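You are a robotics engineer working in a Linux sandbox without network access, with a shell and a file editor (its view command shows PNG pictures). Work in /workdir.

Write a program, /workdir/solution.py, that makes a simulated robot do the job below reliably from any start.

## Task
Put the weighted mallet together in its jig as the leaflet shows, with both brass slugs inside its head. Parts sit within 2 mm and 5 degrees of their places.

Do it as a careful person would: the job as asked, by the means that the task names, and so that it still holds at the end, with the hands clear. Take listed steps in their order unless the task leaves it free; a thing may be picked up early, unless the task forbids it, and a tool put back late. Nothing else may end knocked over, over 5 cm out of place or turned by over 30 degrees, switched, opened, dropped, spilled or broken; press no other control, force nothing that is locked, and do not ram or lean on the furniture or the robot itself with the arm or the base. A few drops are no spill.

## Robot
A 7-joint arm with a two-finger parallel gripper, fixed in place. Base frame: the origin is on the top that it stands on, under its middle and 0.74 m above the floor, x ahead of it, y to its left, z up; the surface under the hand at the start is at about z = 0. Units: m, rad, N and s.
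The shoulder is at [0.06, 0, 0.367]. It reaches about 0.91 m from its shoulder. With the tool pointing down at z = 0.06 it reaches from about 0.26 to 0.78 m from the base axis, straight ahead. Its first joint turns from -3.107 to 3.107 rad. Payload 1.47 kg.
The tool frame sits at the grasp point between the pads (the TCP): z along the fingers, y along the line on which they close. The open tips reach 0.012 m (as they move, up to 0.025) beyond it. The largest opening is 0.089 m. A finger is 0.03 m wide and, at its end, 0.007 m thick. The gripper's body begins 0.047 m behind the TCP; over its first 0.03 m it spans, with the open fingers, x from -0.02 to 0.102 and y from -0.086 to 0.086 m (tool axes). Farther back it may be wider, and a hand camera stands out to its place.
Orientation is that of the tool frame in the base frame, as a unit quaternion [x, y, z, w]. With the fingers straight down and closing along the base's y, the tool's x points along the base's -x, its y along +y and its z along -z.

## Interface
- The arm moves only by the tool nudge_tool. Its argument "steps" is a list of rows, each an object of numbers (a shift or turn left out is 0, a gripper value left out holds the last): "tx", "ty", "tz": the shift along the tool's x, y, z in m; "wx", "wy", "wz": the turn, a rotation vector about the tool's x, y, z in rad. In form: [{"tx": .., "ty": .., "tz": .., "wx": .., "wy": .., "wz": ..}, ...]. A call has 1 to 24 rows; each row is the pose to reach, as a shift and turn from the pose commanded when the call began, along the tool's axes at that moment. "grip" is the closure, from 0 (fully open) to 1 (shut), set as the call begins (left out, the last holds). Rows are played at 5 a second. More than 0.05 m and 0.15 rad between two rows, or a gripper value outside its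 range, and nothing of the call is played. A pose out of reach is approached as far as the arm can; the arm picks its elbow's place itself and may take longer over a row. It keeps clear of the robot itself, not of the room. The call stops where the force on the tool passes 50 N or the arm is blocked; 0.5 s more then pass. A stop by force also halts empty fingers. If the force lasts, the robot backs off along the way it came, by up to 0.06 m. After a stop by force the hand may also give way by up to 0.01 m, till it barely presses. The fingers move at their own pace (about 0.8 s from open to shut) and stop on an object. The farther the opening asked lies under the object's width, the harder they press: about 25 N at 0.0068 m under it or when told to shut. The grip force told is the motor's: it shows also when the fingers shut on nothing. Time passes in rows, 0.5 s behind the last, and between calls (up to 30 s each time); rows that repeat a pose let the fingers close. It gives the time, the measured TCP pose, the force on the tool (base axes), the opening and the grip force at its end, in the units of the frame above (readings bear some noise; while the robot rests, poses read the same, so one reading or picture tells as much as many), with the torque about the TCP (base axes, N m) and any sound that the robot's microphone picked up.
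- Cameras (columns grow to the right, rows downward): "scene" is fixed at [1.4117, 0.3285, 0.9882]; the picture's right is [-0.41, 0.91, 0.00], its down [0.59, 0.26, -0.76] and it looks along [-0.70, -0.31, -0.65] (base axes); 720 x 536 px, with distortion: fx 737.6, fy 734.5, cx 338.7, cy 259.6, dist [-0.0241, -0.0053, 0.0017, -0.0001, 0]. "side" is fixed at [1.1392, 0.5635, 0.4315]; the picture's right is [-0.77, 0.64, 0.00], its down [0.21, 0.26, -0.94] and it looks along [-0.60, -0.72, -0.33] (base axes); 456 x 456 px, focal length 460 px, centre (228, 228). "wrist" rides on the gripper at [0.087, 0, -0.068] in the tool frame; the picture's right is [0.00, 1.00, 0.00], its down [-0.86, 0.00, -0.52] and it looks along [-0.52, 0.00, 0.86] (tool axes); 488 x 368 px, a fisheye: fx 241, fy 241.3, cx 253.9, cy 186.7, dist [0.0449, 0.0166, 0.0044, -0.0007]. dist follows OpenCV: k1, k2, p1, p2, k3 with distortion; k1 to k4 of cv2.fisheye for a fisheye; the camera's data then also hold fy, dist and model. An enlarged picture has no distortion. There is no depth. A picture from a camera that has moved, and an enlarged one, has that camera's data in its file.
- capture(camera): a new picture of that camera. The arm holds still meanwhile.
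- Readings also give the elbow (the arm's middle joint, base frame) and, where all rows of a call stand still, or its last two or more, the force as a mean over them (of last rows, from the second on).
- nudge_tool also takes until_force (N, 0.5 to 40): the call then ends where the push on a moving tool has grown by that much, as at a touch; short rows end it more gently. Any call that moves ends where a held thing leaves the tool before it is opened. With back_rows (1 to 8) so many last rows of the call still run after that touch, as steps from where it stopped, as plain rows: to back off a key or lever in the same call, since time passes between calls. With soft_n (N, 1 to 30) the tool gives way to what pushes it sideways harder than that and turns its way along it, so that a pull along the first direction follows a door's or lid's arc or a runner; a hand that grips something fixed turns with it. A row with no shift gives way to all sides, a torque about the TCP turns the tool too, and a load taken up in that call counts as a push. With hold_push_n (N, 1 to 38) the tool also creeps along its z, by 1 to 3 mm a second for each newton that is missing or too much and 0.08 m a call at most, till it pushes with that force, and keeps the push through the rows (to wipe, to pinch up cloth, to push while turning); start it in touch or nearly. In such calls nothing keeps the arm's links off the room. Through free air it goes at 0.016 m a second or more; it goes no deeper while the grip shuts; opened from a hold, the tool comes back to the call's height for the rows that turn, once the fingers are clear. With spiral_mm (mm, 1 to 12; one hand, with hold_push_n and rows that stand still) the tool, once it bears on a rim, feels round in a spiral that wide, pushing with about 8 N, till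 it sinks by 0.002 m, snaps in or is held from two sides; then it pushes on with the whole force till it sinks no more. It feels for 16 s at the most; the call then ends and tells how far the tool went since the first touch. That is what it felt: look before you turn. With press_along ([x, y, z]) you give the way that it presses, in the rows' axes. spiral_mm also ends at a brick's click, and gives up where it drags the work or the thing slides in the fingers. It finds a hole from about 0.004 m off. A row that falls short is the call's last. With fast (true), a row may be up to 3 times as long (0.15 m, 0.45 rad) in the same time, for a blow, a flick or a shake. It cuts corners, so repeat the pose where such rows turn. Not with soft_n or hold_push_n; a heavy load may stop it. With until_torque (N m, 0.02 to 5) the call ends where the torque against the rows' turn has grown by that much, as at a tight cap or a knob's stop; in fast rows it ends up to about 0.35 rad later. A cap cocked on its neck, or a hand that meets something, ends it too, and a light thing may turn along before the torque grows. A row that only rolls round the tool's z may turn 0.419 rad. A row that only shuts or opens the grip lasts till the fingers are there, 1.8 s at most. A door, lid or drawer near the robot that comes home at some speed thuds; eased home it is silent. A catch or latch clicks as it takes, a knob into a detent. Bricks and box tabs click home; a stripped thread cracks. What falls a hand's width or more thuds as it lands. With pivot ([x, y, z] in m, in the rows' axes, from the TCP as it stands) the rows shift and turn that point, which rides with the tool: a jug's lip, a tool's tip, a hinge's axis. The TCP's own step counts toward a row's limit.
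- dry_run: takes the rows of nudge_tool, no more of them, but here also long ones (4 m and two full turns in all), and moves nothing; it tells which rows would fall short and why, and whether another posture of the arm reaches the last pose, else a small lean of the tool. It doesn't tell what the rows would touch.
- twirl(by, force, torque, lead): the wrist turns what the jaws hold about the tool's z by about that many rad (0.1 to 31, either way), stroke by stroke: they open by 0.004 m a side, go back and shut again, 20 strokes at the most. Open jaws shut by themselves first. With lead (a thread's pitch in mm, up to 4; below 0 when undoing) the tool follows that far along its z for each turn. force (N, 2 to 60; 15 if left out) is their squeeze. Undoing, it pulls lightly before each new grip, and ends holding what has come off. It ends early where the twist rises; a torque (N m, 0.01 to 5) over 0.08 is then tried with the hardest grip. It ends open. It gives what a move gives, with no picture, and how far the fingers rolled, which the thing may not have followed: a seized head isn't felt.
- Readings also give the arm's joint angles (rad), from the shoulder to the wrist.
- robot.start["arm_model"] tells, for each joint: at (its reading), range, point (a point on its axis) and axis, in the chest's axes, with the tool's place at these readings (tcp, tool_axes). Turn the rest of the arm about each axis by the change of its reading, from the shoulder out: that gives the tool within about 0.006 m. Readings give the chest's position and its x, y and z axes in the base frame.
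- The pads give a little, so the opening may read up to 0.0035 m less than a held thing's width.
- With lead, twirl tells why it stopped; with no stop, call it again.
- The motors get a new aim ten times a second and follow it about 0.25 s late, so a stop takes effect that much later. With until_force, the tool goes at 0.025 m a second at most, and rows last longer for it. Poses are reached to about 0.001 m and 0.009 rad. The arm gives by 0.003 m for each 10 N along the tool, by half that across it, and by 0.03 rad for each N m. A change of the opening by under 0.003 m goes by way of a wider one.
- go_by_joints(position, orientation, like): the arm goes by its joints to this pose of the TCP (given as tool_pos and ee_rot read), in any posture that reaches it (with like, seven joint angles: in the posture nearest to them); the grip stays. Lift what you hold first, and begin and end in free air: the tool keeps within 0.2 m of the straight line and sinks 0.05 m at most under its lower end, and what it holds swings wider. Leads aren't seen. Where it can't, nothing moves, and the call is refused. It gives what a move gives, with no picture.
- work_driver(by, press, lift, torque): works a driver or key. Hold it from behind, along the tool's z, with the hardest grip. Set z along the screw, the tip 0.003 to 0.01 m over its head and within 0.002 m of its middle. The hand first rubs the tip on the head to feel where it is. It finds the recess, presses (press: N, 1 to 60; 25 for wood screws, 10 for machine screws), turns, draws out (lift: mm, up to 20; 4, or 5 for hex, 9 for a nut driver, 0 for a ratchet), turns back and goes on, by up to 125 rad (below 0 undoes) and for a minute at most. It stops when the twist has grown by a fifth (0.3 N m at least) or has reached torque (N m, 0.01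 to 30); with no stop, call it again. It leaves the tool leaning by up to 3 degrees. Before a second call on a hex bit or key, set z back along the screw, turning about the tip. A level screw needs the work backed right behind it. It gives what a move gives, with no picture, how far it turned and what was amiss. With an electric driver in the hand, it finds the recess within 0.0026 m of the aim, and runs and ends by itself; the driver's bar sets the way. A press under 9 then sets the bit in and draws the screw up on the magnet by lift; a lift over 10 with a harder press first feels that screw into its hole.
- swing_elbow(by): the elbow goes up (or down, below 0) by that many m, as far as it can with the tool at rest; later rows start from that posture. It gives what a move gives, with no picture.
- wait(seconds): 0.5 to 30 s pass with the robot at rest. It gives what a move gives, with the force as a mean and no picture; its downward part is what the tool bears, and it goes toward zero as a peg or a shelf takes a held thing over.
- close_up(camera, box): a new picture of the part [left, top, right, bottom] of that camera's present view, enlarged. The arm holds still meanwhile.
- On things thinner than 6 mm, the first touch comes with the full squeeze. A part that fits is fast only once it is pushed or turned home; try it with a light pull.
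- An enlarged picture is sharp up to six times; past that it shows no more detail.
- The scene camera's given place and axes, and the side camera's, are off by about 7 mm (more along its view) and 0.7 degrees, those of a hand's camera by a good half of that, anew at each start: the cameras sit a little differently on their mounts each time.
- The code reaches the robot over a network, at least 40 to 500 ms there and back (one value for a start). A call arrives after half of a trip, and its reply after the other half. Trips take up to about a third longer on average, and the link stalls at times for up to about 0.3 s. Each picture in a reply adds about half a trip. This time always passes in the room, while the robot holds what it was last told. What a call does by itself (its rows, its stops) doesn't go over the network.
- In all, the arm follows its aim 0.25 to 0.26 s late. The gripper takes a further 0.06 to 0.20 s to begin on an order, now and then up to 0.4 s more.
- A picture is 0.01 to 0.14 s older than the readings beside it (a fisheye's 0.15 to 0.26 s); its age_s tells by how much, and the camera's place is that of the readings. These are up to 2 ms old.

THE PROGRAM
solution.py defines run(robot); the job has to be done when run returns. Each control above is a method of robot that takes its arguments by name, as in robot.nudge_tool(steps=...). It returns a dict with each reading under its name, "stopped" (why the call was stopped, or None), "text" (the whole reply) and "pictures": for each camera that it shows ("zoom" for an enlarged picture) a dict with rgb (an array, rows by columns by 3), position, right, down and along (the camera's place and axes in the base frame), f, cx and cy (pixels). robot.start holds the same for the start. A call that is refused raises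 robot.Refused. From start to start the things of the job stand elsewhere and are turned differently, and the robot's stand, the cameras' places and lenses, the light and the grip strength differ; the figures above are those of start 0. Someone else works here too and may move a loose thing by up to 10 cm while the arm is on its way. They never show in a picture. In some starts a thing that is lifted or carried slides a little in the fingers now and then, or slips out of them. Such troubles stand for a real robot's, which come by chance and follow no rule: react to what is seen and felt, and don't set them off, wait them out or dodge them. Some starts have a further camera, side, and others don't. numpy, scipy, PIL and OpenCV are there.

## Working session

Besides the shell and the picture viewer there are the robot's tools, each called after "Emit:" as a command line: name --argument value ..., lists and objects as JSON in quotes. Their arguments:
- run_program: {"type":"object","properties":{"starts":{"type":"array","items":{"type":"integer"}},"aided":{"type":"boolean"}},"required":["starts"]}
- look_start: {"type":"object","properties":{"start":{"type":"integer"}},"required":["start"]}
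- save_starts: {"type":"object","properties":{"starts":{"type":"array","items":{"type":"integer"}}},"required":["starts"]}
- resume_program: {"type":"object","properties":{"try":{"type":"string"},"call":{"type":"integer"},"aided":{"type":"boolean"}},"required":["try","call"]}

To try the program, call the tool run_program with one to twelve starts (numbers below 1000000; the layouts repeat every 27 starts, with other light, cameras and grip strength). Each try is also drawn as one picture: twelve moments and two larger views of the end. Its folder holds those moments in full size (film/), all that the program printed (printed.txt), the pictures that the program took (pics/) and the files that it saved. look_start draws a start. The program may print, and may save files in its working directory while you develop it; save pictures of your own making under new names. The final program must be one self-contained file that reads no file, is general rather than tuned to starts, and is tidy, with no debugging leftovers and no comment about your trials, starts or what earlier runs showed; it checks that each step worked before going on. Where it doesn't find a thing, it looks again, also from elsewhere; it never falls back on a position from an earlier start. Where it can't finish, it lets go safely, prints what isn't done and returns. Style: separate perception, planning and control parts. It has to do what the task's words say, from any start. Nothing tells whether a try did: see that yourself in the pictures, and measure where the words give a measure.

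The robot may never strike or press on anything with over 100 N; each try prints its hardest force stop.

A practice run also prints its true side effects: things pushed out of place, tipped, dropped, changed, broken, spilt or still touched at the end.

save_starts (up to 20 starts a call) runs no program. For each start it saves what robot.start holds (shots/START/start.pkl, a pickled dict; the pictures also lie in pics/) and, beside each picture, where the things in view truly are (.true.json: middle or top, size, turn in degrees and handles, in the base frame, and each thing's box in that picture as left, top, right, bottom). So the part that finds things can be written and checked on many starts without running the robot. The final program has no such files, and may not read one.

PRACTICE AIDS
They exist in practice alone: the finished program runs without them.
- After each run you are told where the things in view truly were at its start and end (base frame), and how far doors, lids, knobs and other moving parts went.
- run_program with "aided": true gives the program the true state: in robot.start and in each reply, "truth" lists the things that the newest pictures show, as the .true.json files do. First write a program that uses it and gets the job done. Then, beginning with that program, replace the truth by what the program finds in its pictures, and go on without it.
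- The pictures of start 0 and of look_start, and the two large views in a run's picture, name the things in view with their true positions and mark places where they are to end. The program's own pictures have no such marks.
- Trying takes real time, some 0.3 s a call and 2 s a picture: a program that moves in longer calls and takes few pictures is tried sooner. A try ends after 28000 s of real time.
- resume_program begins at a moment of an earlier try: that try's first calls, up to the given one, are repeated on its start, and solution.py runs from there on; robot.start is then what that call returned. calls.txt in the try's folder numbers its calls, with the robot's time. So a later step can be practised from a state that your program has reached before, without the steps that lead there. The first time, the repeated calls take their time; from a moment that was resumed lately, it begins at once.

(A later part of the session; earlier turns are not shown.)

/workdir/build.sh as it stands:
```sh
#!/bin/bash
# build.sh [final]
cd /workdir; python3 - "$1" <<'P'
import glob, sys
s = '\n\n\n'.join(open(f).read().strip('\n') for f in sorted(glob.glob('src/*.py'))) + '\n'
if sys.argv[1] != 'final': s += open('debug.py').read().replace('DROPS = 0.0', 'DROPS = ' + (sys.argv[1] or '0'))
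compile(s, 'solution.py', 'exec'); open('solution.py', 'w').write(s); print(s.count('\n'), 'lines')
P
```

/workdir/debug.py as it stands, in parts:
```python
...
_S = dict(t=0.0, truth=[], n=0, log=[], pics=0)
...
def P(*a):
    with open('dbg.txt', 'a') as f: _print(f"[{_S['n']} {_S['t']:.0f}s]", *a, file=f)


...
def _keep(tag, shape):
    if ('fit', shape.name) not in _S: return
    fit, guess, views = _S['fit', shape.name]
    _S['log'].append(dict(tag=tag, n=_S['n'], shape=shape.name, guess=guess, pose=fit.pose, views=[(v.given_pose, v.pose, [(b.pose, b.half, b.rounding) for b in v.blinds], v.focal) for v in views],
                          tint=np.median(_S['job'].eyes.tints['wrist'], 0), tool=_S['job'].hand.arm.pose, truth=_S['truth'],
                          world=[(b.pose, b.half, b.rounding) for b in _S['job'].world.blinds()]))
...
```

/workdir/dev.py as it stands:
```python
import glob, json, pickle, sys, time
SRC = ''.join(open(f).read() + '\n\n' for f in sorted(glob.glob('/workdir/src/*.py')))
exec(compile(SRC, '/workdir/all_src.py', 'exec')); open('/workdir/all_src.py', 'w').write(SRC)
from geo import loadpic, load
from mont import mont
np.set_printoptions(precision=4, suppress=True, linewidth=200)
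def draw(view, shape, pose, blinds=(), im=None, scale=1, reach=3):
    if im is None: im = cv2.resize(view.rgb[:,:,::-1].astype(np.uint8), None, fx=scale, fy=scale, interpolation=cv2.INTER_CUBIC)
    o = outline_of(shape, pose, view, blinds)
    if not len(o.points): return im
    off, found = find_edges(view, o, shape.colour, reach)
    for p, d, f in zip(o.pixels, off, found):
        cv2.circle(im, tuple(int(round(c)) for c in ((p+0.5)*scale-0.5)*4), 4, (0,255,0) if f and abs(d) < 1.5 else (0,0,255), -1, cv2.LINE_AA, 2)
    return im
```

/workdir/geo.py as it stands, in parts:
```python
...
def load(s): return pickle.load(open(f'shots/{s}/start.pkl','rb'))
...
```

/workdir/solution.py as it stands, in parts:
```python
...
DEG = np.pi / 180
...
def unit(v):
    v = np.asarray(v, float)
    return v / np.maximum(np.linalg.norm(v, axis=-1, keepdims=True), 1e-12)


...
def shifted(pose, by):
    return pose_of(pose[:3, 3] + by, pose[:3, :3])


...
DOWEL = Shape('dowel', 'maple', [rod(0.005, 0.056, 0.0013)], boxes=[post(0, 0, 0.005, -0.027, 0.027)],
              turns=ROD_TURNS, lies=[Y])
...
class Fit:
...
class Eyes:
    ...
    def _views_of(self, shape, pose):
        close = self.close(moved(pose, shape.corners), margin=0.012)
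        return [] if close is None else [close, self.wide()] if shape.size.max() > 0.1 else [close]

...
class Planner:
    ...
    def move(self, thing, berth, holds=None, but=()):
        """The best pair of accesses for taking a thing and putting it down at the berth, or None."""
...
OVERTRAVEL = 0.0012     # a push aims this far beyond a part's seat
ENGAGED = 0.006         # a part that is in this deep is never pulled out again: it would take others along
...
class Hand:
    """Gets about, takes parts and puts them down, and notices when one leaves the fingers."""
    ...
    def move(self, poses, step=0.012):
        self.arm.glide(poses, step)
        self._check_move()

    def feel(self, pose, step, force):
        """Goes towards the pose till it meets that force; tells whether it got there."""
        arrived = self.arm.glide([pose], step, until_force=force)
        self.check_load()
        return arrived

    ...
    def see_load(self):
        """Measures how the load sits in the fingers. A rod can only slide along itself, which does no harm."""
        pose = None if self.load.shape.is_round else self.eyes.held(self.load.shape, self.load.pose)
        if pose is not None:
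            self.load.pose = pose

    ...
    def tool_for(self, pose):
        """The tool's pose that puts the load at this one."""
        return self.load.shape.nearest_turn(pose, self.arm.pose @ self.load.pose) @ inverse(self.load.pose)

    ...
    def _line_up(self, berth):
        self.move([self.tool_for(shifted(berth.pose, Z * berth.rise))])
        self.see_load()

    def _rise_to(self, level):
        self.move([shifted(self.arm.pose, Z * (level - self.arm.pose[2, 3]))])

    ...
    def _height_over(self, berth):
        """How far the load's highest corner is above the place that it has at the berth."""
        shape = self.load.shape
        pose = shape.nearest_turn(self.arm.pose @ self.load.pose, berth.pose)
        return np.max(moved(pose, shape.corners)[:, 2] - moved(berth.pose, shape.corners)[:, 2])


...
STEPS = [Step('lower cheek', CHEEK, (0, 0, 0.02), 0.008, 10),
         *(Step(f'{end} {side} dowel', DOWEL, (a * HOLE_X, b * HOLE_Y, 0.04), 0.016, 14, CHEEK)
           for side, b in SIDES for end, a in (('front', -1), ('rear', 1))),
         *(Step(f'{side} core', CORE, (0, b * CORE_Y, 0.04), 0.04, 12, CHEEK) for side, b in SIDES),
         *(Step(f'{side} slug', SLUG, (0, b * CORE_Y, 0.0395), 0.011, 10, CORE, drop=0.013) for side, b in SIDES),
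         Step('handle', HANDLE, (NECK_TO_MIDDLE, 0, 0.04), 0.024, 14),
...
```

```bash
cd /workdir; cat src/c_vision.py | sed -n 95,277p; grep -n "def fit_held" -A42 src/d_finding.py
```

```text
                plane = np.column_stack([x * radial + 2 * p1 * x * y + p2 * (r2 + 2 * x * x),
                                         y * radial + p1 * (r2 + 2 * y * y) + 2 * p2 * x * y])
        return plane * self.focal + self.centre

    def project(self, points):
        return self.pixels(moved(inverse(self.pose), np.atleast_2d(points)))

    def scale_at(self, point):
        """Pixels to the metre at this point, across the line of sight."""
        across = np.linalg.svd([point - self.eye])[2][1:] / 1000
        return np.sqrt(abs(np.linalg.det(self.project(point + across) - self.project(point)))) * 1000

    def rays(self, pixels):
        plane = ((np.atleast_2d(pixels) - self.centre) / self.focal).reshape(-1, 1, 2).astype(float)
        if self.model == 'fisheye':
            plane = cv2.fisheye.undistortPoints(plane, np.eye(3), self.dist)
        elif len(self.dist):
            plane = cv2.undistortPoints(plane, np.eye(3), self.dist)
        return unit(np.c_[plane.reshape(-1, 2), np.ones(len(plane))]) @ self.pose[:3, :3].T

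    def on_level(self, pixels, height):
        """Where the pixels' rays meet a level plane."""
        rays = self.rays(pixels)
        return self.eye + rays * ((height - self.eye[2]) / np.minimum(rays[:, 2], -1e-3))[:, None]

    def shows(self, points, blinds=(), border=2, bare=False):
        """Which points are in the picture and, unless bare, behind neither the robot nor the blinds."""
        points = np.atleast_2d(points)
        u, v = self.project(points).T
        seen = (u > border) & (v > border) & (u < self.width - 1 - border) & (v < self.height - 1 - border)
        seen &= unit(points - self.eye) @ self.pose[:3, 2] > 0.45
        if seen.any() and not bare:
            seen[seen] = ~hidden(self.eye, points[seen], self.blinds + list(blinds))
        return seen

    @staticmethod
    def sample(image, pixels):
        """The image's values at a two-dimensional array of pixels."""
        pixels = pixels.astype(np.float32)
        return cv2.remap(image, pixels[..., 0], pixels[..., 1], cv2.INTER_LINEAR, borderMode=cv2.BORDER_REPLICATE)

    def looks(self, points, colour):
        """From 0 to 1, how much the picture has the colour at each point."""
        u, v = np.round(self.project(points)).astype(int).T
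        return self.mask(colour)[np.clip(v, 0, self.height - 1), np.clip(u, 0, self.width - 1)]

    def silhouette(self, pieces):
        """The pixels that convex pieces cover, each given by its corners."""
        image = np.zeros((self.height, self.width), np.uint8)
        for corners in pieces:
            hull = cv2.convexHull(np.clip(self.project(corners), -3000, 3000).astype(np.float32))
            cv2.fillConvexPoly(image, np.round(hull * 8).astype(np.int32), 1, shift=3)
        return image > 0


@dataclass
class Outline:
    """Points on the edges of a model that a view should show."""
    points: np.ndarray      # in the model's frame
    pixels: np.ndarray
    normals: np.ndarray     # in the picture, pointing off the material
    is_rim: np.ndarray
    links: np.ndarray       # the two corners that each point lies between, and how far along


def _walk(ring, pixels, spacing):
    """Even steps round a closed ring of corners: rows of (corner, next corner, share of the way)."""
    following = np.roll(ring, -1)
    lengths = np.minimum(np.linalg.norm(pixels[following] - pixels[ring], axis=1), 2000)
    ends = np.cumsum(lengths)
    count = max(int(ends[-1] / spacing), 12)
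    along = (np.arange(count) + 0.5) * ends[-1] / count
    edge = np.minimum(np.searchsorted(ends, along), len(ring) - 1)
    return np.column_stack([ring[edge], following[edge], 1 - (ends[edge] - along) / np.maximum(lengths[edge], 1e-9)])


def _depth_inside(polygon, points):
    """How deep points lie in a convex polygon that runs counterclockwise."""
    edges = unit(np.roll(polygon, -1, 0) - polygon)
    offset = points[:, None] - polygon
    return (edges[:, 0] * offset[..., 1] - edges[:, 1] * offset[..., 0]).min(1)


def outline_of(shape, pose, view, blinds=(), spacing=6.0):
    to_camera = inverse(view.pose) @ pose
    corners = moved(to_camera, shape.corners)
    flat = corners[:, :2] / np.maximum(corners[:, 2:], 0.004) * view.focal[0]
    rings = [piece[cv2.convexHull(flat[piece].astype(np.float32), returnPoints=False).ravel()]
             for piece in shape.pieces]
    eye = inverse(to_camera)[:3, 3]
    rims = [rim for rim, side in shape.rims if unit(eye - shape.corners[rim].mean(0))[2] * side > 0.25]
    walks = [_walk(ring, flat, spacing) for ring in rings] + [_walk(rim, flat, spacing * 0.6) for rim in rims]
    owner = np.concatenate([np.full(len(walk), k) for k, walk in enumerate(walks)])
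    links = np.vstack(walks)
    first, second = links[:, 0].astype(int), links[:, 1].astype(int)
    depth = np.maximum(corners[:, 2], 0.004)
    links[:, 2] = links[:, 2] * depth[first] / (links[:, 2] * depth[first] + (1 - links[:, 2]) * depth[second])
    way = shape.corners[second] - shape.corners[first]
    points = shape.corners[first] + way * links[:, 2:]
    local = moved(to_camera, points)
    pixels = view.pixels(local)
    tangents = unit(view.pixels(moved(to_camera, points + 1e-4 * unit(way))) - pixels)
    normals = np.column_stack([tangents[:, 1], -tangents[:, 0]])
    is_rim = owner >= len(rings)
    keep = view.shows(moved(pose, points), blinds, border=4)
    beside = local[:, :2] / np.maximum(local[:, 2:], 0.004) * view.focal[0] + 1.5 * normals
    for k, ring in enumerate(rings):
        if len(rings) > 1 and len(ring) > 2:
            keep &= (owner == k) | is_rim | (_depth_inside(flat[ring], beside) < -1)
    return Outline(points[keep], pixels[keep], normals[keep], is_rim[keep], links[keep])


def find_edges(view, outline, colour, reach):
    """How far along its normal each outline point's edge lies, and whether there is one."""
    side = 3
    offsets = np.arange(-reach - side - 1, reach + side + 1.5)
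    pixels = outline.pixels[:, None] + offsets[:, None] * outline.normals[:, None]
    rgb = view.sample(view.smooth, pixels)
    tint = view.sample(view.tint, pixels)
    own, away = np.sqrt(likeness(tint, colour)), tint_distance(tint, colour)
    slope = np.linalg.norm(np.gradient(rgb, axis=1), axis=2)
    light = rgb.sum(2) + 20
    inner, outer, middle = slice(0, -2 * side), slice(2 * side, None), slice(side, -side)
    darker = 2.5 * (1 - light[:, outer] / light[:, inner])
    unlike = 1.6 * (away[:, outer] - away[:, inner]) / (away[:, outer] + away[:, inner] + 0.08)
    change = own[:, inner] * np.clip(np.where(outline.is_rim[:, None], darker, unlike), 0, 1)
    slope, offsets = slope[:, middle], offsets[middle]
    score = change * np.sqrt(slope) * np.exp(-0.5 * (offsets / (reach + 1)) ** 2)
    rows = np.arange(len(score))
    best = np.clip(score.argmax(1), 1, len(offsets) - 2)
    found = change[rows, best] > 0.3
    best = np.clip(best - 1 + slope[rows[:, None], best[:, None] + [-1, 0, 1]].argmax(1), 1, len(offsets) - 2)
    before, at, after = slope[rows[:, None], best[:, None] + [-1, 0, 1]].T
    fine = np.clip(0.5 * (before - after) / np.minimum(before - 2 * at + after, -1e-6), -0.5, 0.5)
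    return offsets[best] + fine, found


@dataclass
class Fit:
    pose: np.ndarray
    support: float = 0.0        # the share of the outline at which the picture has a matching edge
    count: int = 0              # the number of outline points that were in view
    information: np.ndarray = field(default_factory=lambda: np.zeros((6, 6)))


def fit_outline(shape, guess, views, spread, axes=np.eye(3), blinds=(), reach=0.006):
    """The pose at which the shape's outline lies on the edges in the views.

    spread tells how far the pose may be from the guess, as shifts along and turns about the
    given axes; reach is how far from the guessed outline the first search for edges goes.
    """
    both = np.kron(np.eye(2), axes)
    prior = both @ np.diag(1 / np.square(spread)) @ both.T
    fit = Fit(guess)
    for share in (1, 1, 0.6, 0.4, 0.25, 0.12, 0, 0):
        rows, misses, noises, count = [], [], [], 0
        for view in views:
            outline = outline_of(shape, fit.pose, view, blinds)
            count += len(outline.points)
            if not len(outline.points):
                continue
            per_metre = view.focal[0] / np.linalg.norm(fit.pose[:3, 3] - view.eye)
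            haze = max(shape.haze * per_metre, 0.6)
            window = int(np.clip(share * reach * per_metre, 1 + 2 * haze, 70))
            offsets, found = find_edges(view, outline, shape.colour, window)
            points = moved(fit.pose, outline.points[found])
            pull = np.column_stack([((view.project(points + 1e-5 * axis) - outline.pixels[found])
                                     * outline.normals[found]).sum(1) / 1e-5 for axis in np.eye(3)])
            rows.append(np.c_[pull, np.cross(points - fit.pose[:3, 3], pull)])
            misses.append(offsets[found])
            noises.append(np.tile([haze, max(0.3 * window, 1.3 * haze), haze * np.sqrt(max(found.sum() / 25, 1))],
                                  (found.sum(), 1)))
        if sum(map(len, misses)) < 6:
            return Fit(guess, 0.0, count)
        rows, misses, (hazes, scales, sizes) = np.vstack(rows), np.concatenate(misses), np.vstack(noises).T
        step, weights = np.zeros(6), 1 / (1 + (misses / scales / 3) ** 2)
        for _ in range(5):
            weighted = rows.T * weights / sizes ** 2
            step = np.linalg.solve(weighted @ rows + prior, weighted @ misses - prior @ twist_to(guess, fit.pose))
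            weights = 1 / (1 + ((misses - rows @ step) / scales) ** 2) ** 1.5
        support = np.sum(np.abs(misses - rows @ step) < 2.5 * hazes) / count
        fit = Fit(nudged(fit.pose, step), support, count, weighted @ rows)
    return fit
360:def fit_held(shape, guess, axes, views, world):
361-    """Fits a part in the hand, which may have slid and turned between the pads."""
362-    fit = fit_between_pads(shape, guess, axes, views, world.blinds())
363-    if fit.support > 0.72:
364-        return fit
365-    spread = np.array([0.004, 0, 0.004, 0, 0.15, 0])
366-    starts = scattered(np.tile(guess, (600, 1, 1)), np.random.default_rng(0).normal(size=(600, 6)) * 2 * spread, axes)
367-    evidence = [Evidence(view, shape, guess[:3, 3], shape.size.max() / 2 + 0.02, world) for view in views]
368-    other = max((fit_between_pads(shape, pose, axes, views, world.blinds())
369-                 for pose in seek_poses(shape, starts, evidence, spread, axes)), key=lambda option: option.support)
370-    return other if other.support > fit.support + 0.08 else fit
371-
372-
373-def fit_fallen(shape, place, views, world):
374-    """Fits a part that lies near the place, however tilted and on whatever, to views from several sides."""
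375-    radius, blinds, random = shape.size.max() / 2 + 0.04, world.blinds(), np.random.default_rng(0)
376-    evidence = [Evidence(view, shape, place, radius, world) for view in views]
377-    sights = [(seen.view.eye, unit(np.median(seen.rays, 0))) for seen in evidence if len(seen.rays) > 8]
378-    if len(sights) < 2:
379-        return Fit(pose_of(place))
380-    across = [np.eye(3) - np.outer(ray, ray) for _, ray in sights]
381-    tether = np.diag([0.01, 0.01, (5 * shape.size.max()) ** 2])
382-    middle = np.linalg.solve(sum(across) + tether,
383-                             sum(part @ eye for part, (eye, _) in zip(across, sights)) + tether @ place)
384-    spread = np.r_[np.full(3, 0.002 + 0.03 * shape.size.max()), np.full(3, 0.25)]
385-    starts = np.array([pose_of(middle, turn(Z * yaw) @ rest)
386-                       for yaw in np.arange(0, 360, 3) * DEG for rest in shape.rests])
387-    starts = np.concatenate([scattered(starts, random.normal(size=(len(starts), 6)) * spread * (1, 1, 1, tilt, tilt, 0))
388-                             for tilt in (0, 0, 0.5, 0.5, 1, 1, 2, 2, 3)])
389-    solids = [box for box in blinds if box.distance(middle) < radius]
390-    poses = seek_poses(shape, starts, evidence, spread, solids=solids)
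391-    if shape is CORE:
392-        poses.append(poses[0] @ flat_pose(0, 0, 0, np.pi / 2))
393-    fit = max((fit_outline(shape, pose, views, 2 * spread, blinds=blinds, reach=0.005) for pose in poses),
394-              key=lambda option: option.support * min(option.count / 60, 1))
395-    if shape.is_round:
396-        axis = fit.pose[:3, 2]
397-        level = unit(np.cross(Z + 1e-6 * X, axis))
398-        fit.pose = pose_of(fit.pose[:3, 3], np.column_stack([np.cross(level, axis), level, axis]))
399-    flat = pose_of(fit.pose[:3, 3], swing_between(fit.pose[:3, :3] @ upmost_axis(fit.pose), Z) @ fit.pose[:3, :3])
400-    flat = shifted(flat, Z * (world.floor_under(flat[:3, 3]) - shape.lowest(flat)))
401-    is_flat = is_near(flat, fit.pose, 0.002, 0.02 + 0.002 / shape.size.max())
402-    return fit_resting(shape, flat, views, 0.002, blinds) if is_flat else fit
```

```bash
cd /workdir; cat src/e_eyes.py; sed -n 1,125p src/b_models.py
```

```text
# =============================================================================
# Perception: using the cameras and keeping the world up to date
# =============================================================================

class Eyes:
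    """Takes pictures and enters what they show into the world. It never moves the arm."""

    def __init__(self, robot, arm, kinematics, world):
        self.robot, self.arm, self.kinematics, self.world = robot, arm, kinematics, world
        self.mount, self.mount_doubt = np.eye(4), 0.012
        self.sightings = []
        self.tints = {}
        self.first = {camera: self._view(camera, picture) for camera, picture in robot.start['pictures'].items()}
        self.overviews = list(self.first.values())

    # ---- pictures

    def _view(self, camera, picture, is_enlarged=False):
        """A view from a picture. A camera's first few wide pictures tell its colour cast."""
        given = self.arm.pose @ CAMERA_MOUNT
        _, centres, radii = self.kinematics.link_balls(self.arm.joints)
        blinds = STAND + [Box(pose_of(centre), np.zeros(3), 0.85 * radius) for centre, radius in zip(centres[0], radii)]
        blinds += [box.at(self.arm.pose) for box in hand_blinds(self.arm.opening)]
        if camera == 'wrist':
            view = View(picture, given @ self.mount @ inverse(given), blinds, self.mount_doubt)
        else:
            view = View(picture, np.eye(4), [box.grown(0.01) for box in blinds], 0.025)
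        if not is_enlarged and len(self.tints.setdefault(camera, [])) < 5:
            self.tints[camera].append(view.bench_tint())
        view.camera, view.is_enlarged = camera, is_enlarged
        view.balance(np.median(self.tints[camera], 0))
        return view

    def wide(self, camera='wrist'):
        return self._view(camera, self.robot.capture(camera=camera)['pictures'][camera])

    def corrected(self, view):
        """A wide view of the hand's camera, set right by what is now known of its mount."""
        view.pose, view.doubt = view.given_pose @ self.mount, self.mount_doubt
        return view

    def close(self, points, camera='wrist', margin=0.008):
        """An enlarged view of these points, or None if they are outside the camera's picture."""
        lens = copy.copy(self.first[camera])
        if camera == 'wrist':
            lens.pose = self.arm.pose @ CAMERA_MOUNT @ self.mount
        size = np.array([lens.width, lens.height])
        pixels = lens.project(points)
        low, high = np.clip(pixels.min(0), 0, size), np.clip(pixels.max(0), 0, size)
        if np.any(high - low < 1):
            return None
        half = np.max(high - low) / 2 + margin * lens.focal[0] / np.linalg.norm(points.mean(0) - lens.eye)
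        half = np.minimum(max(half, 36), size / 2)
        middle = np.clip((low + high) / 2, half, size - half)
        box = [int(value) for value in np.r_[middle - half, middle + half]]
        return self._view(camera, self.robot.close_up(camera=camera, box=box)['pictures']['zoom'], is_enlarged=True)

    # ---- the jig and its surroundings

    def spot_jig(self, views):
        pose, score = max((find_jig(view) for view in views), key=lambda found: found[1])
        if score > 0.3:
            self.world.jig = pose
        return score > 0.3

    def spot_backdrop(self, views):
        """Enters wall and leaflet; tells whether the leaflet's outline was plain to see."""
        near = [view for view in views if view.doubt < 0.01]
        fit = find_leaflet(near if len(near) > 2 else views, self.world.jig)
        is_plain = fit.count > 60 and fit.support > 0.4
        if is_plain or self.world.leaflet is None:
            wall = find_wall(views, fit.pose) if is_plain else None
            self.world.leaflet, self.world.wall = fit.pose, nearest_wall(fit.pose) if wall is None else wall
        return is_plain

    def sight_jig(self, wide):
        """Measures the jig from the present pose, and from all such views the hand camera's mount."""
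        guess = self.world.jig
        if not self.sightings:
            found, score = find_jig(wide)
            guess = found if score > 0.3 else guess
        corners = moved(guess, STOPS.corners)
        views = [wide] + list(filter(None, [self.close(corners[:-8], margin=0.02)]))
        blinds = self.world.backdrop() + [box for thing in self.world.things() for box in thing.boxes()]
        guess = fit_resting(STOPS, guess, views, 0.004 + self.mount_doubt, blinds).pose
        fit = fit_outline(STOPS, guess, views, [0.02] * 3 + [0.05] * 3, blinds=blinds, reach=0.004)
        if fit.count < 80 or fit.support < 0.5:
            return False
        self.sightings.append((wide.given_pose, wide.pose, fit))
        self.mount, self.world.jig, doubt = solve_mount(self.sightings, self.world.jig)
        self.mount_doubt = min(2.5 * doubt, 0.012)
        return True

    def is_bench(self, points):
        """At which of these points the overviews showed bench."""
        return sum((2 * view.looks(points, 'bench') - 1) * view.shows(points, self.world.backdrop())
                   for view in self.overviews) > 0

    def bench_points(self):
        """Points just over the bench and the jig, all over the part of it where the job's things may lie."""
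        steps = np.arange(-0.88, 0.89, 0.04)
        points = np.array([point for point in grid(steps, steps, [0]) + SHOULDER * (1, 1, 0)
                           if self.world.is_workplace(point)])
        is_bench = self.is_bench(points)
        points = points[np.linalg.norm(points[:, None] - points[is_bench], axis=2).min(1) < 0.06] + Z * 0.016
        return points[np.min([box.distance(points) for box in STAND + self.world.backdrop()], axis=0) > 0.02]

    # ---- the loose things

    def scan(self, view):
        """Checks the known things against a wide view, and enters those that it newly shows."""
        world = self.world
        for thing in filter(None, [world.rack] + world.loose):
            if view.camera == 'wrist' and not self._is_still_there(thing, view):
                world.forget(thing)
        wanted = [shape for shape in (CHEEK, CORE, HANDLE, SLUG, DOWEL)
                  if world.missing(shape) and not (world.fallen and world.fallen.shape is shape)]
        if DOWEL in wanted:
            self._enter_dowels(view)
        for shape in wanted:
            if shape is not DOWEL:
                self._enter_parts(shape, view)

    def _is_still_there(self, thing, view):
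        """Whether the view leaves a thing standing, if not quite where it was; it is moved if it shows it better."""
        distance = np.linalg.norm(thing.position - view.eye)
        blinds, doubt = self.world.blinds(but=[thing]), view.doubt + 0.006 * distance
        share, seen = presence(view, thing.shape, thing.pose, blinds)
        if thing.shape.size.min() * view.focal[0] / distance < 9 or seen < 0.4:
            return True
        if share > 0.8 and (doubt > thing.doubt or len(self.world.companions(thing)) > 1):
            return True
        fit = fit_resting(thing.shape, thing.pose, [view], 0.005 + thing.doubt + view.doubt, blinds)
        if presence(view, thing.shape, fit.pose, blinds)[0] < 0.6:
            return False
        if fit.support > 0.5 and thing is not self.world.rack:
            thing.pose, thing.doubt = fit.pose, doubt
        return True

    def _enter_dowels(self, view):
        """Finds the rack if need be, and the dowels that stand in it."""
        world = self.world
        pose = world.rack.pose if world.rack else spot_rack(view, world)
        if pose is None or not view.shows(pose[:3, 3], world.backdrop())[0]:
            return
        rack = world.rack or Thing(RACK, pose, 0.01)
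        slots = [slot for slot in RACK_SLOTS if all(gap(pose @ slot, thing.pose)[0] > 0.02 for thing in world.loose)]
        if world.rack and not any(presence(view, DOWEL, pose @ slot, rack.boxes())[0] > 0.3 for slot in slots):
            return
        close = self.close(moved(pose, np.vstack([RACK.corners, RACK.corners + Z * 0.04])), view.camera, 0.02)
        if close is None:
            return
        dowels = [box for slot in RACK_SLOTS for box in DOWEL.boxes_at(pose @ slot)]
        fit = fit_resting(RACK, pose, [close], 0.012, world.blinds(but=[rack]) + dowels)
        if fit.count < 20 or fit.support < 0.35:
            return
        rack.pose, rack.doubt = fit.pose, view.doubt + 0.006 * np.linalg.norm(rack.position - view.eye)
        for slot in slots:
            blinds = world.blinds(but=[rack]) + rack.boxes()
            fit = fit_resting(DOWEL, rack.pose @ slot, [close], 0.006, blinds)
            share, seen = presence(close, DOWEL, fit.pose, blinds)
            if share > 0.7 and seen > 0.4 and gap(fit.pose, rack.pose @ slot)[0] < 0.008 and world.missing(DOWEL):
                world.rack = rack
                world.loose.append(Thing(DOWEL, fit.pose, rack.doubt))

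    def _enter_parts(self, shape, view):
        world = self.world
        blobs = [blob for blob in blobs_in(view, shape, world) if stands_free(view, shape, blob.place, world)]
        for blob in sorted(blobs, key=lambda blob: np.linalg.norm(blob.place - view.eye))[:6]:
            if not world.missing(shape):
                break
            if np.count_nonzero(blob.mask) > 400 and match_blob(view, shape, blob, world)[1] < 0.45:
                continue
            outline = np.argwhere(blob.mask & ~ndimage.binary_erosion(blob.mask))[:, ::-1]
            close = self.close(view.on_level(outline, blob.place[2]), view.camera, 0.015)
            pose, score = self._best_match(shape, close, blob.place)
            if score > 0.72 and (shape is not HANDLE or shows_end(close, pose, world.blinds())):
                world.loose.append(Thing(shape, pose, view.doubt + 0.004 * np.linalg.norm(blob.place - view.eye)))

    def _best_match(self, shape, view, place, but=()):
        blobs = [] if view is None else blobs_in(view, shape, self.world, but)
        return max((match_blob(view, shape, blob, self.world, but) for blob in blobs
                    if np.linalg.norm((blob.place - place)[:2]) < 0.015 + shape.size.max() / 3),
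                   key=lambda match: match[1], default=(None, 0.0))

    def measure(self, thing, wide):
        """Takes a loose part's exact pose from close by; tells whether that worked."""
        shape, blinds = thing.shape, self.world.blinds(but=[thing])
        close = self.close(moved(thing.pose, shape.corners), margin=0.012)
        if close is None:
            return False
        views = [close, wide] if shape.size.max() > 0.1 else [close]
        fit = fit_resting(shape, thing.pose, views, 0.004 + thing.doubt, blinds)
        if fit.support < 0.7 and not self.world.is_racked(thing):
            pose, score = self._best_match(shape, views[-1], thing.position, but=[thing])
            if score > 0.6:
                fit = max(fit, fit_resting(shape, pose, views, 0.004, blinds), key=lambda option: option.support)
        if fit.count < 20 or fit.support < 0.5 or presence(close, shape, fit.pose, blinds)[0] < 0.7:
            share, seen = presence(close, shape, thing.pose, blinds)
            return thing.doubt <= self.mount_doubt and (share > 0.85 or seen < 0.2)
        by = fit.pose[:3, 3] - thing.position
        for other in self.world.companions(thing):
            other.pose, other.doubt = shifted(other.pose, by), min(other.doubt, 0.002)
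        thing.pose, thing.doubt = fit.pose, self.mount_doubt
        return True

    def suspects(self, shape, wide):
        """The places at which a wide view shows something of the shape's colour that is not known."""
        blobs = blobs_in(wide, shape, self.world, least=0.15)
        return [blob.place for blob in sorted(blobs, key=lambda blob: -blob.area)
                if stands_free(wide, shape, blob.place, self.world)]

    def around(self, shape, place):
        """An enlarged view of all that a part lying about this place can cover."""
        reach = shape.size.max() / 2 + 0.02
        return self.close(place + np.vstack([circle(reach, 0), circle(reach, 0.05)]))

    def fallen(self, shape, place, views):
        """The part that lies about this place, however tilted; or None."""
        fit = fit_fallen(shape, place, views, self.world)
        shares, seen = np.array([presence(view, shape, fit.pose, self.world.blinds()) for view in views]).T
        if fit.count < 50 or fit.support < 0.55 or shares @ seen < 0.7 * seen.sum() or shape.lowest(fit.pose) < -0.0025:
            return None
        return Thing(shape, fit.pose, self.mount_doubt)

    # ---- parts in the hand and in the jig

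    def _views_of(self, shape, pose):
        close = self.close(moved(pose, shape.corners), margin=0.012)
        return [] if close is None else [close, self.wide()] if shape.size.max() > 0.1 else [close]

    def held(self, shape, in_hand):
        """The pose in the tool's frame of the part that is held about so, or None if it isn't to be made out."""
        tool = self.arm.pose
        views = self._views_of(shape, tool @ in_hand)
        if not views:
            return None
        fit = fit_held(shape, tool @ in_hand, tool[:3, :3], views, self.world)
        return inverse(tool) @ fit.pose if fit.count >= 20 and fit.support > 0.45 else None

    def seated(self, shape, seat):
        """The pose of the part that sits at or close by this seat in the jig, or None if there is none."""
        views = self._views_of(shape, seat)
        return fit_seated(shape, seat, views, self.world) if views else None
# =============================================================================
# Models of the things
# =============================================================================

HALF_TURNS = [np.eye(3)] + [turn(axis * np.pi) for axis in (X, Y, Z)]
ROD_TURNS = [flip @ turn(Z * angle) for flip in HALF_TURNS[:2] for angle in np.arange(24) * 15 * DEG]
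COUNTERSINK = 0.001


def circle(radius, level, count=24):
    angles = np.arange(count) * 2 * np.pi / count
    return np.column_stack([radius * np.cos(angles), radius * np.sin(angles), np.full(count, level)])


def block(low, high):
    return Box.between(low, high).corners()


def rod(radius, length, bevel):
    return np.vstack([circle(r, side * z) for side in (-1, 1)
                      for r, z in ((radius, length / 2 - bevel), (radius - bevel, length / 2))])


def bar(stations, height=0.024, bevel=0.0013):
    """A piece with bevelled edges whose half widths are given at stations along x."""
    ends = {stations[0][0]: bevel, stations[-1][0]: -bevel}
    return [point for x, half in stations for a in (-1, 1) for b in (-1, 1)
            for point in ((x, a * half, b * (height / 2 - bevel)),
                          (x + ends.get(x, 0), a * (half - bevel), b * height / 2))]


def post(x, y, radius, low, high):
    """A box that is rounded into an upright rod."""
    return Box.between((x, y, low + radius / 2), (x, y, high - radius / 2), radius)


class Shape:
    """A thing made of convex pieces, with round holes through it along its z.

    turns are the rotations that leave it looking the same; lies are the ways, other than
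    upright, in which it can come to rest; waist is its size where it is gripped; haze is
    how unsharp its outline looks.
    """

    def __init__(self, name, colour, pieces, holes=(), boxes=None, turns=(np.eye(3),), lies=(), waist=None,
                 haze=0.0001):
        self.name, self.colour, self.haze = name, colour, haze
        self.turns = [pose_of(rotation=rotation) for rotation in turns]
        self.rests = [np.eye(3)] + [turn(axis * np.pi / 2) for axis in lies]
        self.is_round = len(turns) > 4
        groups = [np.asarray(piece, float) for piece in pieces]
        low, high = np.vstack(groups).min(0), np.vstack(groups).max(0)
        self.size = high - low
        self.waist = self.size if waist is None else np.array(waist)
        self.boxes = boxes or [Box.between(group.min(0), group.max(0)) for group in groups]
        shares = grid(*[np.linspace(-0.6, 0.6, 5)] * 2, (0.3, 0.8))
        inside = np.vstack([moved(box.pose, shares * (box.half + box.rounding)) for box in self.boxes])
        sides = []
        for x, y, radius in holes:
            inside = inside[np.hypot(inside[:, 0] - x, inside[:, 1] - y) > radius + 0.004]
            for side, level in ((1, high[2] - COUNTERSINK), (-1, low[2] + COUNTERSINK)):
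                groups.append(circle(radius, level)[::side] + (x, y, 0))
                sides.append(side)
        self.corners, self.inside = np.vstack(groups), inside
        indices = np.split(np.arange(len(self.corners)), np.cumsum([len(group) for group in groups])[:-1])
        self.pieces = indices[:len(pieces)]
        self.rims = list(zip(indices[len(pieces):], sides))

    def boxes_at(self, pose):
        return [box.at(pose) for box in self.boxes]

    def extent(self, axis):
        """The size where it is gripped, along one of its own axes."""
        return abs(self.waist @ axis)

    def rest_of(self, pose):
        """The way of resting that is nearest to this pose."""
        return max(self.rests, key=lambda rest: abs(rest[2] @ pose[2, :3]))

    def lowest(self, pose):
        return moved(pose, self.corners)[:, 2].min()

    def nearest_turn(self, pose, wanted):
        """The pose among those that look like this one which is turned least from the wanted one."""
        if self.is_round:
            axis = pose[:3, 2] * (1 if pose[:3, 2] @ wanted[:3, 2] >= 0 else -1)
            return pose_of(pose[:3, 3], swing_between(wanted[:3, 2], axis) @ wanted[:3, :3])
        return min((pose @ same for same in self.turns), key=lambda option: gap(option, wanted)[1])


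# The jig's frame lies on the bench under the middle of the head, with x along the handle.
JIG_TOP = 0.012
HOLE_X, HOLE_Y = 0.0185, 0.0385
NECK_TO_MIDDLE = 0.1015
RACK_SLOTS = [pose_of((x, 0, 0.022)) for x in (-0.063, -0.021, 0.021, 0.063)]


def _stops():
    profile = [(0, 0.0117), (0.0097, 0.0117), (0.0097, 0.0201), (0.002, 0.0201), (0, 0.0175)]
    for a, b in grid((-1, 1), (-1, 1)):
        yield [(a * (0.0287 + u), b * y, z) for u, z in profile for y in (0.0452, 0.0729)]
        yield [(a * x, b * (0.0632 + u), z) for u, z in profile for x in (0.0127, 0.0287)]


STOPS = Shape('jig', 'blue', [*_stops(), block((0.2253, -0.029, JIG_TOP), (0.2493, 0.029, 0.029))])
JIG_PLATE = Shape('jig plate', 'grey', [block((-0.0545, -0.0845, 0), (0.2645, 0.0845, JIG_TOP))])
RACK = Shape('rack', 'grey', [block((-0.085, -0.022, -0.011), (0.085, 0.022, 0.011))], turns=HALF_TURNS[::3])
CHEEK = Shape('cheek', 'walnut', [block((-0.028, -0.0625, -0.008), (0.028, 0.0625, 0.008))],
              [(a * HOLE_X, b * HOLE_Y, 0.0053) for a in (-1, 1) for b in (-1, 1)], turns=HALF_TURNS, lies=[Y])
CORE = Shape('core', 'red', [block((-0.028, -0.024, -0.012), (0.028, 0.024, 0.012))],
             [(-HOLE_X, 0, 0.0053), (HOLE_X, 0, 0.0053), (0, 0, 0.0094)], turns=HALF_TURNS, lies=[X, Y])
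DOWEL = Shape('dowel', 'maple', [rod(0.005, 0.056, 0.0013)], boxes=[post(0, 0, 0.005, -0.027, 0.027)],
              turns=ROD_TURNS, lies=[Y])
SLUG = Shape('slug', 'brass', [rod(0.009, 0.023, 0.001)], boxes=[post(0, 0, 0.009, -0.009, 0.009)],
             turns=ROD_TURNS, lies=[Y], haze=0.00025)
HANDLE = Shape('handle', 'maple',
               [bar([(-0.1435, 0.0163), (-0.1404, 0.0188), (-0.131, 0.0188)]),
                bar([(-0.136, 0.0137), (-0.0673, 0.0137)]),
                bar([(-0.0721, 0.0187), (-0.0617, 0.0187), (-0.0267, 0.0133)]),
                bar([(-0.0287, 0.0133), (0.0475, 0.0138)]),
                bar([(0.0455, 0.0138), (0.1235, 0.0173), (0.1384, 0.0158), (0.1435, 0.0109)])],
               turns=HALF_TURNS[:2], lies=[X], waist=(0.287, 0.0274, 0.024))
PART_COUNTS = {CHEEK: 2, DOWEL: 4, CORE: 2, SLUG: 2, HANDLE: 1}

# The leaflet is a board that leans back on a foot, facing its frame's -y.
```

```bash
cd /workdir; sed -n 296,360p src/d_finding.py; grep -n "def is_home" -A14 src/*.py; sed -n 120,200p debug.py
```

```text
    """Whether a part sits at its seat. Its neighbours hold each part sideways, all but the handle's far end."""
    miss = inverse(seat) @ shape.nearest_turn(pose, seat)
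    aside, high = {HANDLE: (0.0016, 0.002), DOWEL: (0.0025, 0.0025)}.get(shape, (0.003, 0.0018))
    return np.hypot(*miss[:2, 3]) < aside and abs(miss[2, 3]) < high and gap(np.eye(4), miss)[1] < 4 * DEG


class Evidence:
    """What a view shows of a part whose pose is not known: where its colour is, and rays that must meet it."""

    def __init__(self, view, shape, place, radius, world):
        self.view, self.shape, self.blinds = view, shape, world.blinds()
        own = ndimage.binary_fill_holes(view.mask(colour_in(view, shape)) > 0.45)
        pixel_size = 1 / view.scale_at(place)
        self.away = ndimage.distance_transform_edt(~own) * pixel_size
        _, labels, sizes, _ = cv2.connectedComponentsWithStats(unexplained(view, shape, world))
        is_small = np.hypot(sizes[:, 2], sizes[:, 3]) * pixel_size < 1.3 * np.linalg.norm(shape.size) + 0.01
        pixels = np.argwhere((labels > 0) & is_small[labels])[:, ::-1]
        rays = view.rays(pixels[::len(pixels) // 600 + 1]) if len(pixels) else np.empty((0, 3))
        nearest = view.eye + rays * (rays @ (place - view.eye))[:, None]
        keep = np.linalg.norm(nearest - place, axis=1) < radius
        keep[keep] = ~hidden(view.eye, nearest[keep], world.backdrop())
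        self.rays = rays[keep][::keep.sum() // 60 + 1]

    def misfit(self, poses, points):
        """For each pose: how far the part's points stray from its colour, plus how far the rays pass it by."""
        view, flat = self.view, points.reshape(-1, 3)
        u, v = np.round(view.project(flat)).astype(int).T
        stray = np.minimum(self.away[np.clip(v, 0, view.height - 1), np.clip(u, 0, view.width - 1)], 0.006)
        stray[stray > 0] *= np.where(view.shows(flat[stray > 0], self.blinds), 1, 0.05)
        passing = np.full((len(poses), len(self.rays)), 0.008)
        for box in self.shape.boxes:
            frames = poses @ box.pose
            way = np.abs(self.rays @ frames[:, :3, :3])
            moment = np.abs(np.cross((frames[:, None, :3, 3] - view.eye), self.rays) @ frames[:, :3, :3])
            extent = np.roll(way, 1, 2) * np.roll(box.half, 2) + np.roll(way, 2, 2) * np.roll(box.half, 1)
            passing = np.minimum(passing, ((moment - extent) / np.sqrt(1.0001 - way ** 2)).max(2) - box.rounding)
        return stray.reshape(len(poses), -1).mean(1) + np.maximum(passing, 0).sum(1) / max(len(self.rays), 1)


def seek_poses(shape, starts, evidence, spread, axes=np.eye(3), solids=()):
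    """The few poses that suit the evidence best, found by ever smaller random steps from the best starts."""
    random = np.random.default_rng(0)
    corners = shape.corners[np.concatenate(shape.pieces)]
    marks = np.vstack([points[random.permutation(len(points))[:28]] for points in (corners, shape.inside)])

    def misfit(poses):
        points = marks @ poses[:, :3, :3].swapaxes(1, 2) + poses[:, None, :3, 3]
        depth = np.min([points[..., 2]] + [box.distance(points) for box in solids], axis=0)
        return np.mean([view.misfit(poses, points) for view in evidence], 0) + np.maximum(-depth, 0).mean(1)

    poses = starts[np.argsort(misfit(starts))[:20]]
    for scale in np.geomspace(1, 0.05, 18):
        steps = random.normal(size=(len(poses), 16, 6)) * spread * scale
        steps[:, 0] = 0
        options = scattered(np.repeat(poses, 16, 0), steps.reshape(-1, 6), axes)
        misfits = misfit(options).reshape(len(poses), 16)
        poses = options[misfits.argmin(1) + 16 * np.arange(len(poses))]
    distinct = []
    for pose in poses[np.argsort(misfits.min(1))]:
        if not any(is_near(shape.nearest_turn(pose, other), other, 0.004, 0.15) for other in distinct):
            distinct.append(pose)
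    return distinct[:4]


def fit_held(shape, guess, axes, views, world):
src/d_finding.py:295:def is_home(shape, pose, seat):
src/d_finding.py-296-    """Whether a part sits at its seat. Its neighbours hold each part sideways, all but the handle's far end."""
src/d_finding.py-297-    miss = inverse(seat) @ shape.nearest_turn(pose, seat)
src/d_finding.py-298-    aside, high = {HANDLE: (0.0016, 0.002), DOWEL: (0.0025, 0.0025)}.get(shape, (0.003, 0.0018))
src/d_finding.py-299-    return np.hypot(*miss[:2, 3]) < aside and abs(miss[2, 3]) < high and gap(np.eye(4), miss)[1] < 4 * DEG
src/d_finding.py-300-
src/d_finding.py-301-
src/d_finding.py-302-class Evidence:
src/d_finding.py-303-    """What a view shows of a part whose pose is not known: where its colour is, and rays that must meet it."""
src/d_finding.py-304-
src/d_finding.py-305-    def __init__(self, view, shape, place, radius, world):
src/d_finding.py-306-        self.view, self.shape, self.blinds = view, shape, world.blinds()
src/d_finding.py-307-        own = ndimage.binary_fill_holes(view.mask(colour_in(view, shape)) > 0.45)
src/d_finding.py-308-        pixel_size = 1 / view.scale_at(place)
src/d_finding.py-309-        self.away = ndimage.distance_transform_edt(~own) * pixel_size
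                q = np.array([np.interp(share * d[-1], d, nodes[:, k]) for k in range(7)])
                hand.travel(hand.planner.kinematics.forward(q)[0][0], q)
                P('DROP', hand.load.shape.name, 'share %.2f' % share, (inverse(hand.world.jig) @ hand.arm.pose @ hand.load.pose)[:3, 3] * 1e3)
                _old_open(hand.arm, hand.load.width + 0.012); _old_open(hand.arm, 0); hand.check_load()
    return _old_bring(hand, berth)
Hand.bring = _bring
_run = run
def run(robot):
    t = _time.time()
    try: _run(_Spy(robot))
    except Exception: P('CRASH', _tb.format_exc()[-1500:])
    _pickle.dump(_S['log'], open('log.pkl', 'wb'))
    P('end real %.0f cpu %.0f' % (_time.time() - t, _time.process_time()))
```

```bash
cd /workdir; grep -n "def fit_between_pads" -B1 -A40 src/*.py | cut -d- -f3- | cut -c1-170; grep -n "def hand_blinds" -A22 src/*.py | cut -d- -f3-; cat relog.py
```

```text
src/d_finding.py:268:def fit_between_pads(shape, guess, axes, views, blinds):
    """Fits a part that lies nearly as guessed between the pads; axes are the tool's."""
    return fit_outline(shape, guess, views, np.array([0.002, 0.0008, 0.002, 0.01, 0.04, 0.01]), axes, blinds, 0.005)


def fit_seated(shape, seat, views, world):
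    """The pose of the part that sits at or close by this seat in the jig, or None if there is none."""
    blinds = world.blinds()
    if shape is SLUG:
        return seat if is_slug_flush(seat, views[0], world) else None
    spread = {DOWEL: (0.0005, 0.0005, 0.01, 0.02, 0.02, 1e-4),
              HANDLE: (0.002, 0.002, 0.0003, 0.003, 0.003, 0.03)}.get(shape, (0.002, 0.002, 0.005, 0.04, 0.04, 0.03))
    fit = fit_outline(shape, seat, views, np.array(spread), blinds=blinds, reach=0.004)
    is_plain = fit.count > 15 and fit.support > 0.6 and presence(views[0], shape, fit.pose, blinds)[0] > 0.6
    return fit.pose if is_plain else None


def is_slug_flush(seat, view, world):
    """Whether there is brass in the core's hole and none beside it, as there would be if it stood out."""
    dowels = [box.grown(0.0015) for thing in world.built if thing.shape is DOWEL for box in thing.boxes()]
    top = moved(seat, np.vstack([circle(radius, 0.0115) for radius in (0.003, 0.0055, 0.0075)]))
    beside = moved(seat, circle(0.012, 0.0125, 48))
    top, beside = (view.looks(points, colour)[view.shows(points, dowels)]
                   for points, colour in ((top, 'gleaming'), (beside, 'brass')))
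    return len(top) > 14 and np.mean(top > 0.4) > 0.7 and np.sum(beside > 0.5) < 6


def is_home(shape, pose, seat):
    """Whether a part sits at its seat. Its neighbours hold each part sideways, all but the handle's far end."""
    miss = inverse(seat) @ shape.nearest_turn(pose, seat)
    aside, high = {HANDLE: (0.0016, 0.002), DOWEL: (0.0025, 0.0025)}.get(shape, (0.003, 0.0018))
    return np.hypot(*miss[:2, 3]) < aside and abs(miss[2, 3]) < high and gap(np.eye(4), miss)[1] < 4 * DEG


class Evidence:
    """What a view shows of a part whose pose is not known: where its colour is, and rays that must meet it."""

    def __init__(self, view, shape, place, radius, world):
        self.view, self.shape, self.blinds = view, shape, world.blinds()
        own = ndimage.binary_fill_holes(view.mask(colour_in(view, shape)) > 0.45)
        pixel_size = 1 / view.scale_at(place)
src/b_models.py:154:def hand_blinds(opening):
    """Boxes round what the hand hides from its own camera."""
    half, tip = opening / 2, tip_reach(opening)
    boxes = [Box.between((-0.025, -0.09, -0.15), (0.021, 0.09, -0.046))]
    for side in (-1, 1):
        boxes += [Box.between((-0.016, side * (half - 0.0006), -0.05), (0.016, side * (half + 0.008), tip + 0.001)),
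                  Box.between((-0.01, side * half, -0.05), (0.01, side * (half + 0.015), tip - 0.008)),
                  Box.between((-0.015, side * half * 0.6, -0.05), (0.015, side * (half + 0.035), tip - 0.04))]
    return boxes


@dataclass(eq=False)
class Thing:
    shape: Shape
    pose: np.ndarray
    doubt: float = 0.0      # how far off the pose may be

    @property
    def position(self):
        return self.pose[:3, 3]

    def boxes(self):
        return self.shape.boxes_at(self.pose)
from dev import *
import os
class Run:
    def __init__(s, name):
        s.dir = f'/workdir/runs/{name}'; s.log = pickle.load(open(s.dir + '/log.pkl', 'rb'))
        s.meta = {f: json.load(open(f[:-4] + '.json')) for f in sorted(glob.glob(s.dir + '/pics/*.png')) if os.path.exists(f[:-4] + '.json')}
    def views(s, e):
        out = []
        for given, pose, blinds, focal in e['views']:
            f = min(s.meta, key=lambda f: np.linalg.norm(np.array(s.meta[f]['position']) - given[:3, 3]) + np.linalg.norm(np.array(s.meta[f]['along']) - given[:3, 2]) + abs(s.meta[f]['f'] - focal[0]) * 1e-3)
            v = View(loadpic(f), blinds=[Box(*b) for b in blinds]); v.pose = pose; v.balance(e['tint']); v.file = f; v.is_enlarged = 'zoom' in f; v.camera = 'wrist'
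            out.append(v)
        return out
SH = {s.name: s for s in (CHEEK, CORE, DOWEL, SLUG, HANDLE, STOPS, RACK)}
def picfile(run, n):
    calls = [int(l.split()[0]) for l in open(f'/workdir/runs/{run}/calls.txt') if l.split()[-1] in ('capture', 'close_up')]
    files = [f for f in sorted(glob.glob(f'/workdir/runs/{run}/pics/*.png'), key=lambda f: int(os.path.basename(f).split('_')[0])) if not os.path.basename(f).startswith('000_')]
    assert len(calls) == len(files), (len(calls), len(files))
    return files[max(k for k, c in enumerate(calls) if c <= n)]
def pic(run, n): return cv2.imread(picfile(run, n))
```

```bash
cd /workdir; cp -r src src_036; grep -n "PAD_LENGTH\b" src/b_models.py | head -3; grep -n "def tip_reach" -A4 src/b_models.py; grep -n "^def \|^class " src/a_geometry.py; grep -n "def twist_to" -A12 src/a_geometry.py; grep -n "fit_between_pads\|fit_held" src/*.py
```

```text
146:PAD_HALF_WIDTH, PAD_LENGTH, PAD_THICKNESS = 0.015, 0.037, 0.007
149:def tip_reach(opening):
150-    """How far the finger tips reach beyond the TCP; they swing on links 55 mm long."""
151-    return np.sqrt(0.055 ** 2 - (opening / 2 - 0.009) ** 2) - 0.03
152-
153-
29:class Trouble(Exception):
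33:def unit(v):
38:def turn(vector):
43:def turn_of(matrix):
48:def swing_between(a, b):
54:def pose_of(position=(0, 0, 0), rotation=np.eye(3)):
60:def flat_pose(x, y, z, yaw=0.0):
64:def inverse(pose):
68:def moved(pose, points):
72:def shifted(pose, by):
76:def nudged(pose, twist):
81:def scattered(poses, twists, axes=np.eye(3)):
89:def twist_to(start, end):
94:def gap(a, b):
100:def is_near(a, b, distance, angle):
105:def yaw_of(pose):
109:def upmost_axis(pose):
115:def grid(*ranges):
121:class Box:
153:def hidden(eye, points, boxes):
89:def twist_to(start, end):
90-    """The twist that nudges start to end."""
91-    return np.r_[end[:3, 3] - start[:3, 3], turn_of(end[:3, :3] @ start[:3, :3].T)]
92-
93-
94-def gap(a, b):
95-    """Distance and angle between two poses."""
96-    twist = twist_to(a, b)
97-    return np.linalg.norm(twist[:3]), np.linalg.norm(twist[3:])
98-
99-
100-def is_near(a, b, distance, angle):
101-    """Whether two poses lie within that distance and that angle of each other."""
src/d_finding.py:268:def fit_between_pads(shape, guess, axes, views, blinds):
src/d_finding.py:360:def fit_held(shape, guess, axes, views, world):
src/d_finding.py:362:    fit = fit_between_pads(shape, guess, axes, views, world.blinds())
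src/d_finding.py:368:    other = max((fit_between_pads(shape, pose, axes, views, world.blinds())
src/e_eyes.py:238:        fit = fit_held(shape, tool @ in_hand, tool[:3, :3], views, self.world)
```

```bash
cd /workdir; cat > dbg_rod.py <<'EOF'

# ---- rod test
STEPS[:] = STEPS[:5]
_old_see = Hand.see_load
_rr = np.random.default_rng()
def _see(hand):
    _old_see(hand)
    if hand.load.shape is DOWEL and hand.arm.pose[2, 3] < 0.125 and LOGROD:
        guess = hand.arm.pose @ hand.load.pose
        views = hand.eyes._views_of(DOWEL, guess)
        _S['fit', 'dowel'] = (Fit(guess), guess, views); _keep('rod', DOWEL)
        _S['log'][-1].update(opening=hand.arm.opening, stopped=hand.arm.stopped, jig=hand.world.jig)
    if hand.load.shape is DOWEL:
        guess = hand.arm.pose @ hand.load.pose
        t = min((t for t in _S['truth'] if t['name'].endswith('dowel')), key=lambda t: np.linalg.norm(t['centre'] - guess[:3, 3]))
        P('   rod z %.1f' % (guess[2, 3] * 1e3), 'e', (guess[:3, 3] - t['centre']) @ hand.arm.pose[:3, :3] * 1e3, 'tilt %.1f' % (np.arccos(min(abs(guess[2, 2]), 1)) / DEG), 'true', t['tilt'])
Hand.see_load = _see
_old_push = Hand._push_in
def _push(hand, step, berth):
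    if step.shape is DOWEL and _rr.random() < FORCED:
        hand._line_up(berth)
        way = unit(hand.arm.pose[:3, 0] * (1, 1, 0)) * _rr.choice([-1, 1]) * _rr.uniform(0.0015, 0.003)
        P('FORCED', way * 1e3)
        home = hand.tool_for(shifted(berth.pose, way))
        hand.move([shifted(home, Z * berth.rise)])
        hand.feel(shifted(home, -Z * OVERTRAVEL), 0.002, step.force)
        hand.see_load()
        if hand._height_over(berth) < max(step.depth - ENGAGED, 0.004): return True
        hand._rise_to(home[2, 3] + berth.rise)
    return _old_push(hand, step, berth)
Hand._push_in = _push
EOF
./build.sh 0; cat dbg_rod.py >> solution.py; echo "LOGROD, FORCED = True, 0.8" >> solution.py
```

```text
2620 lines
```

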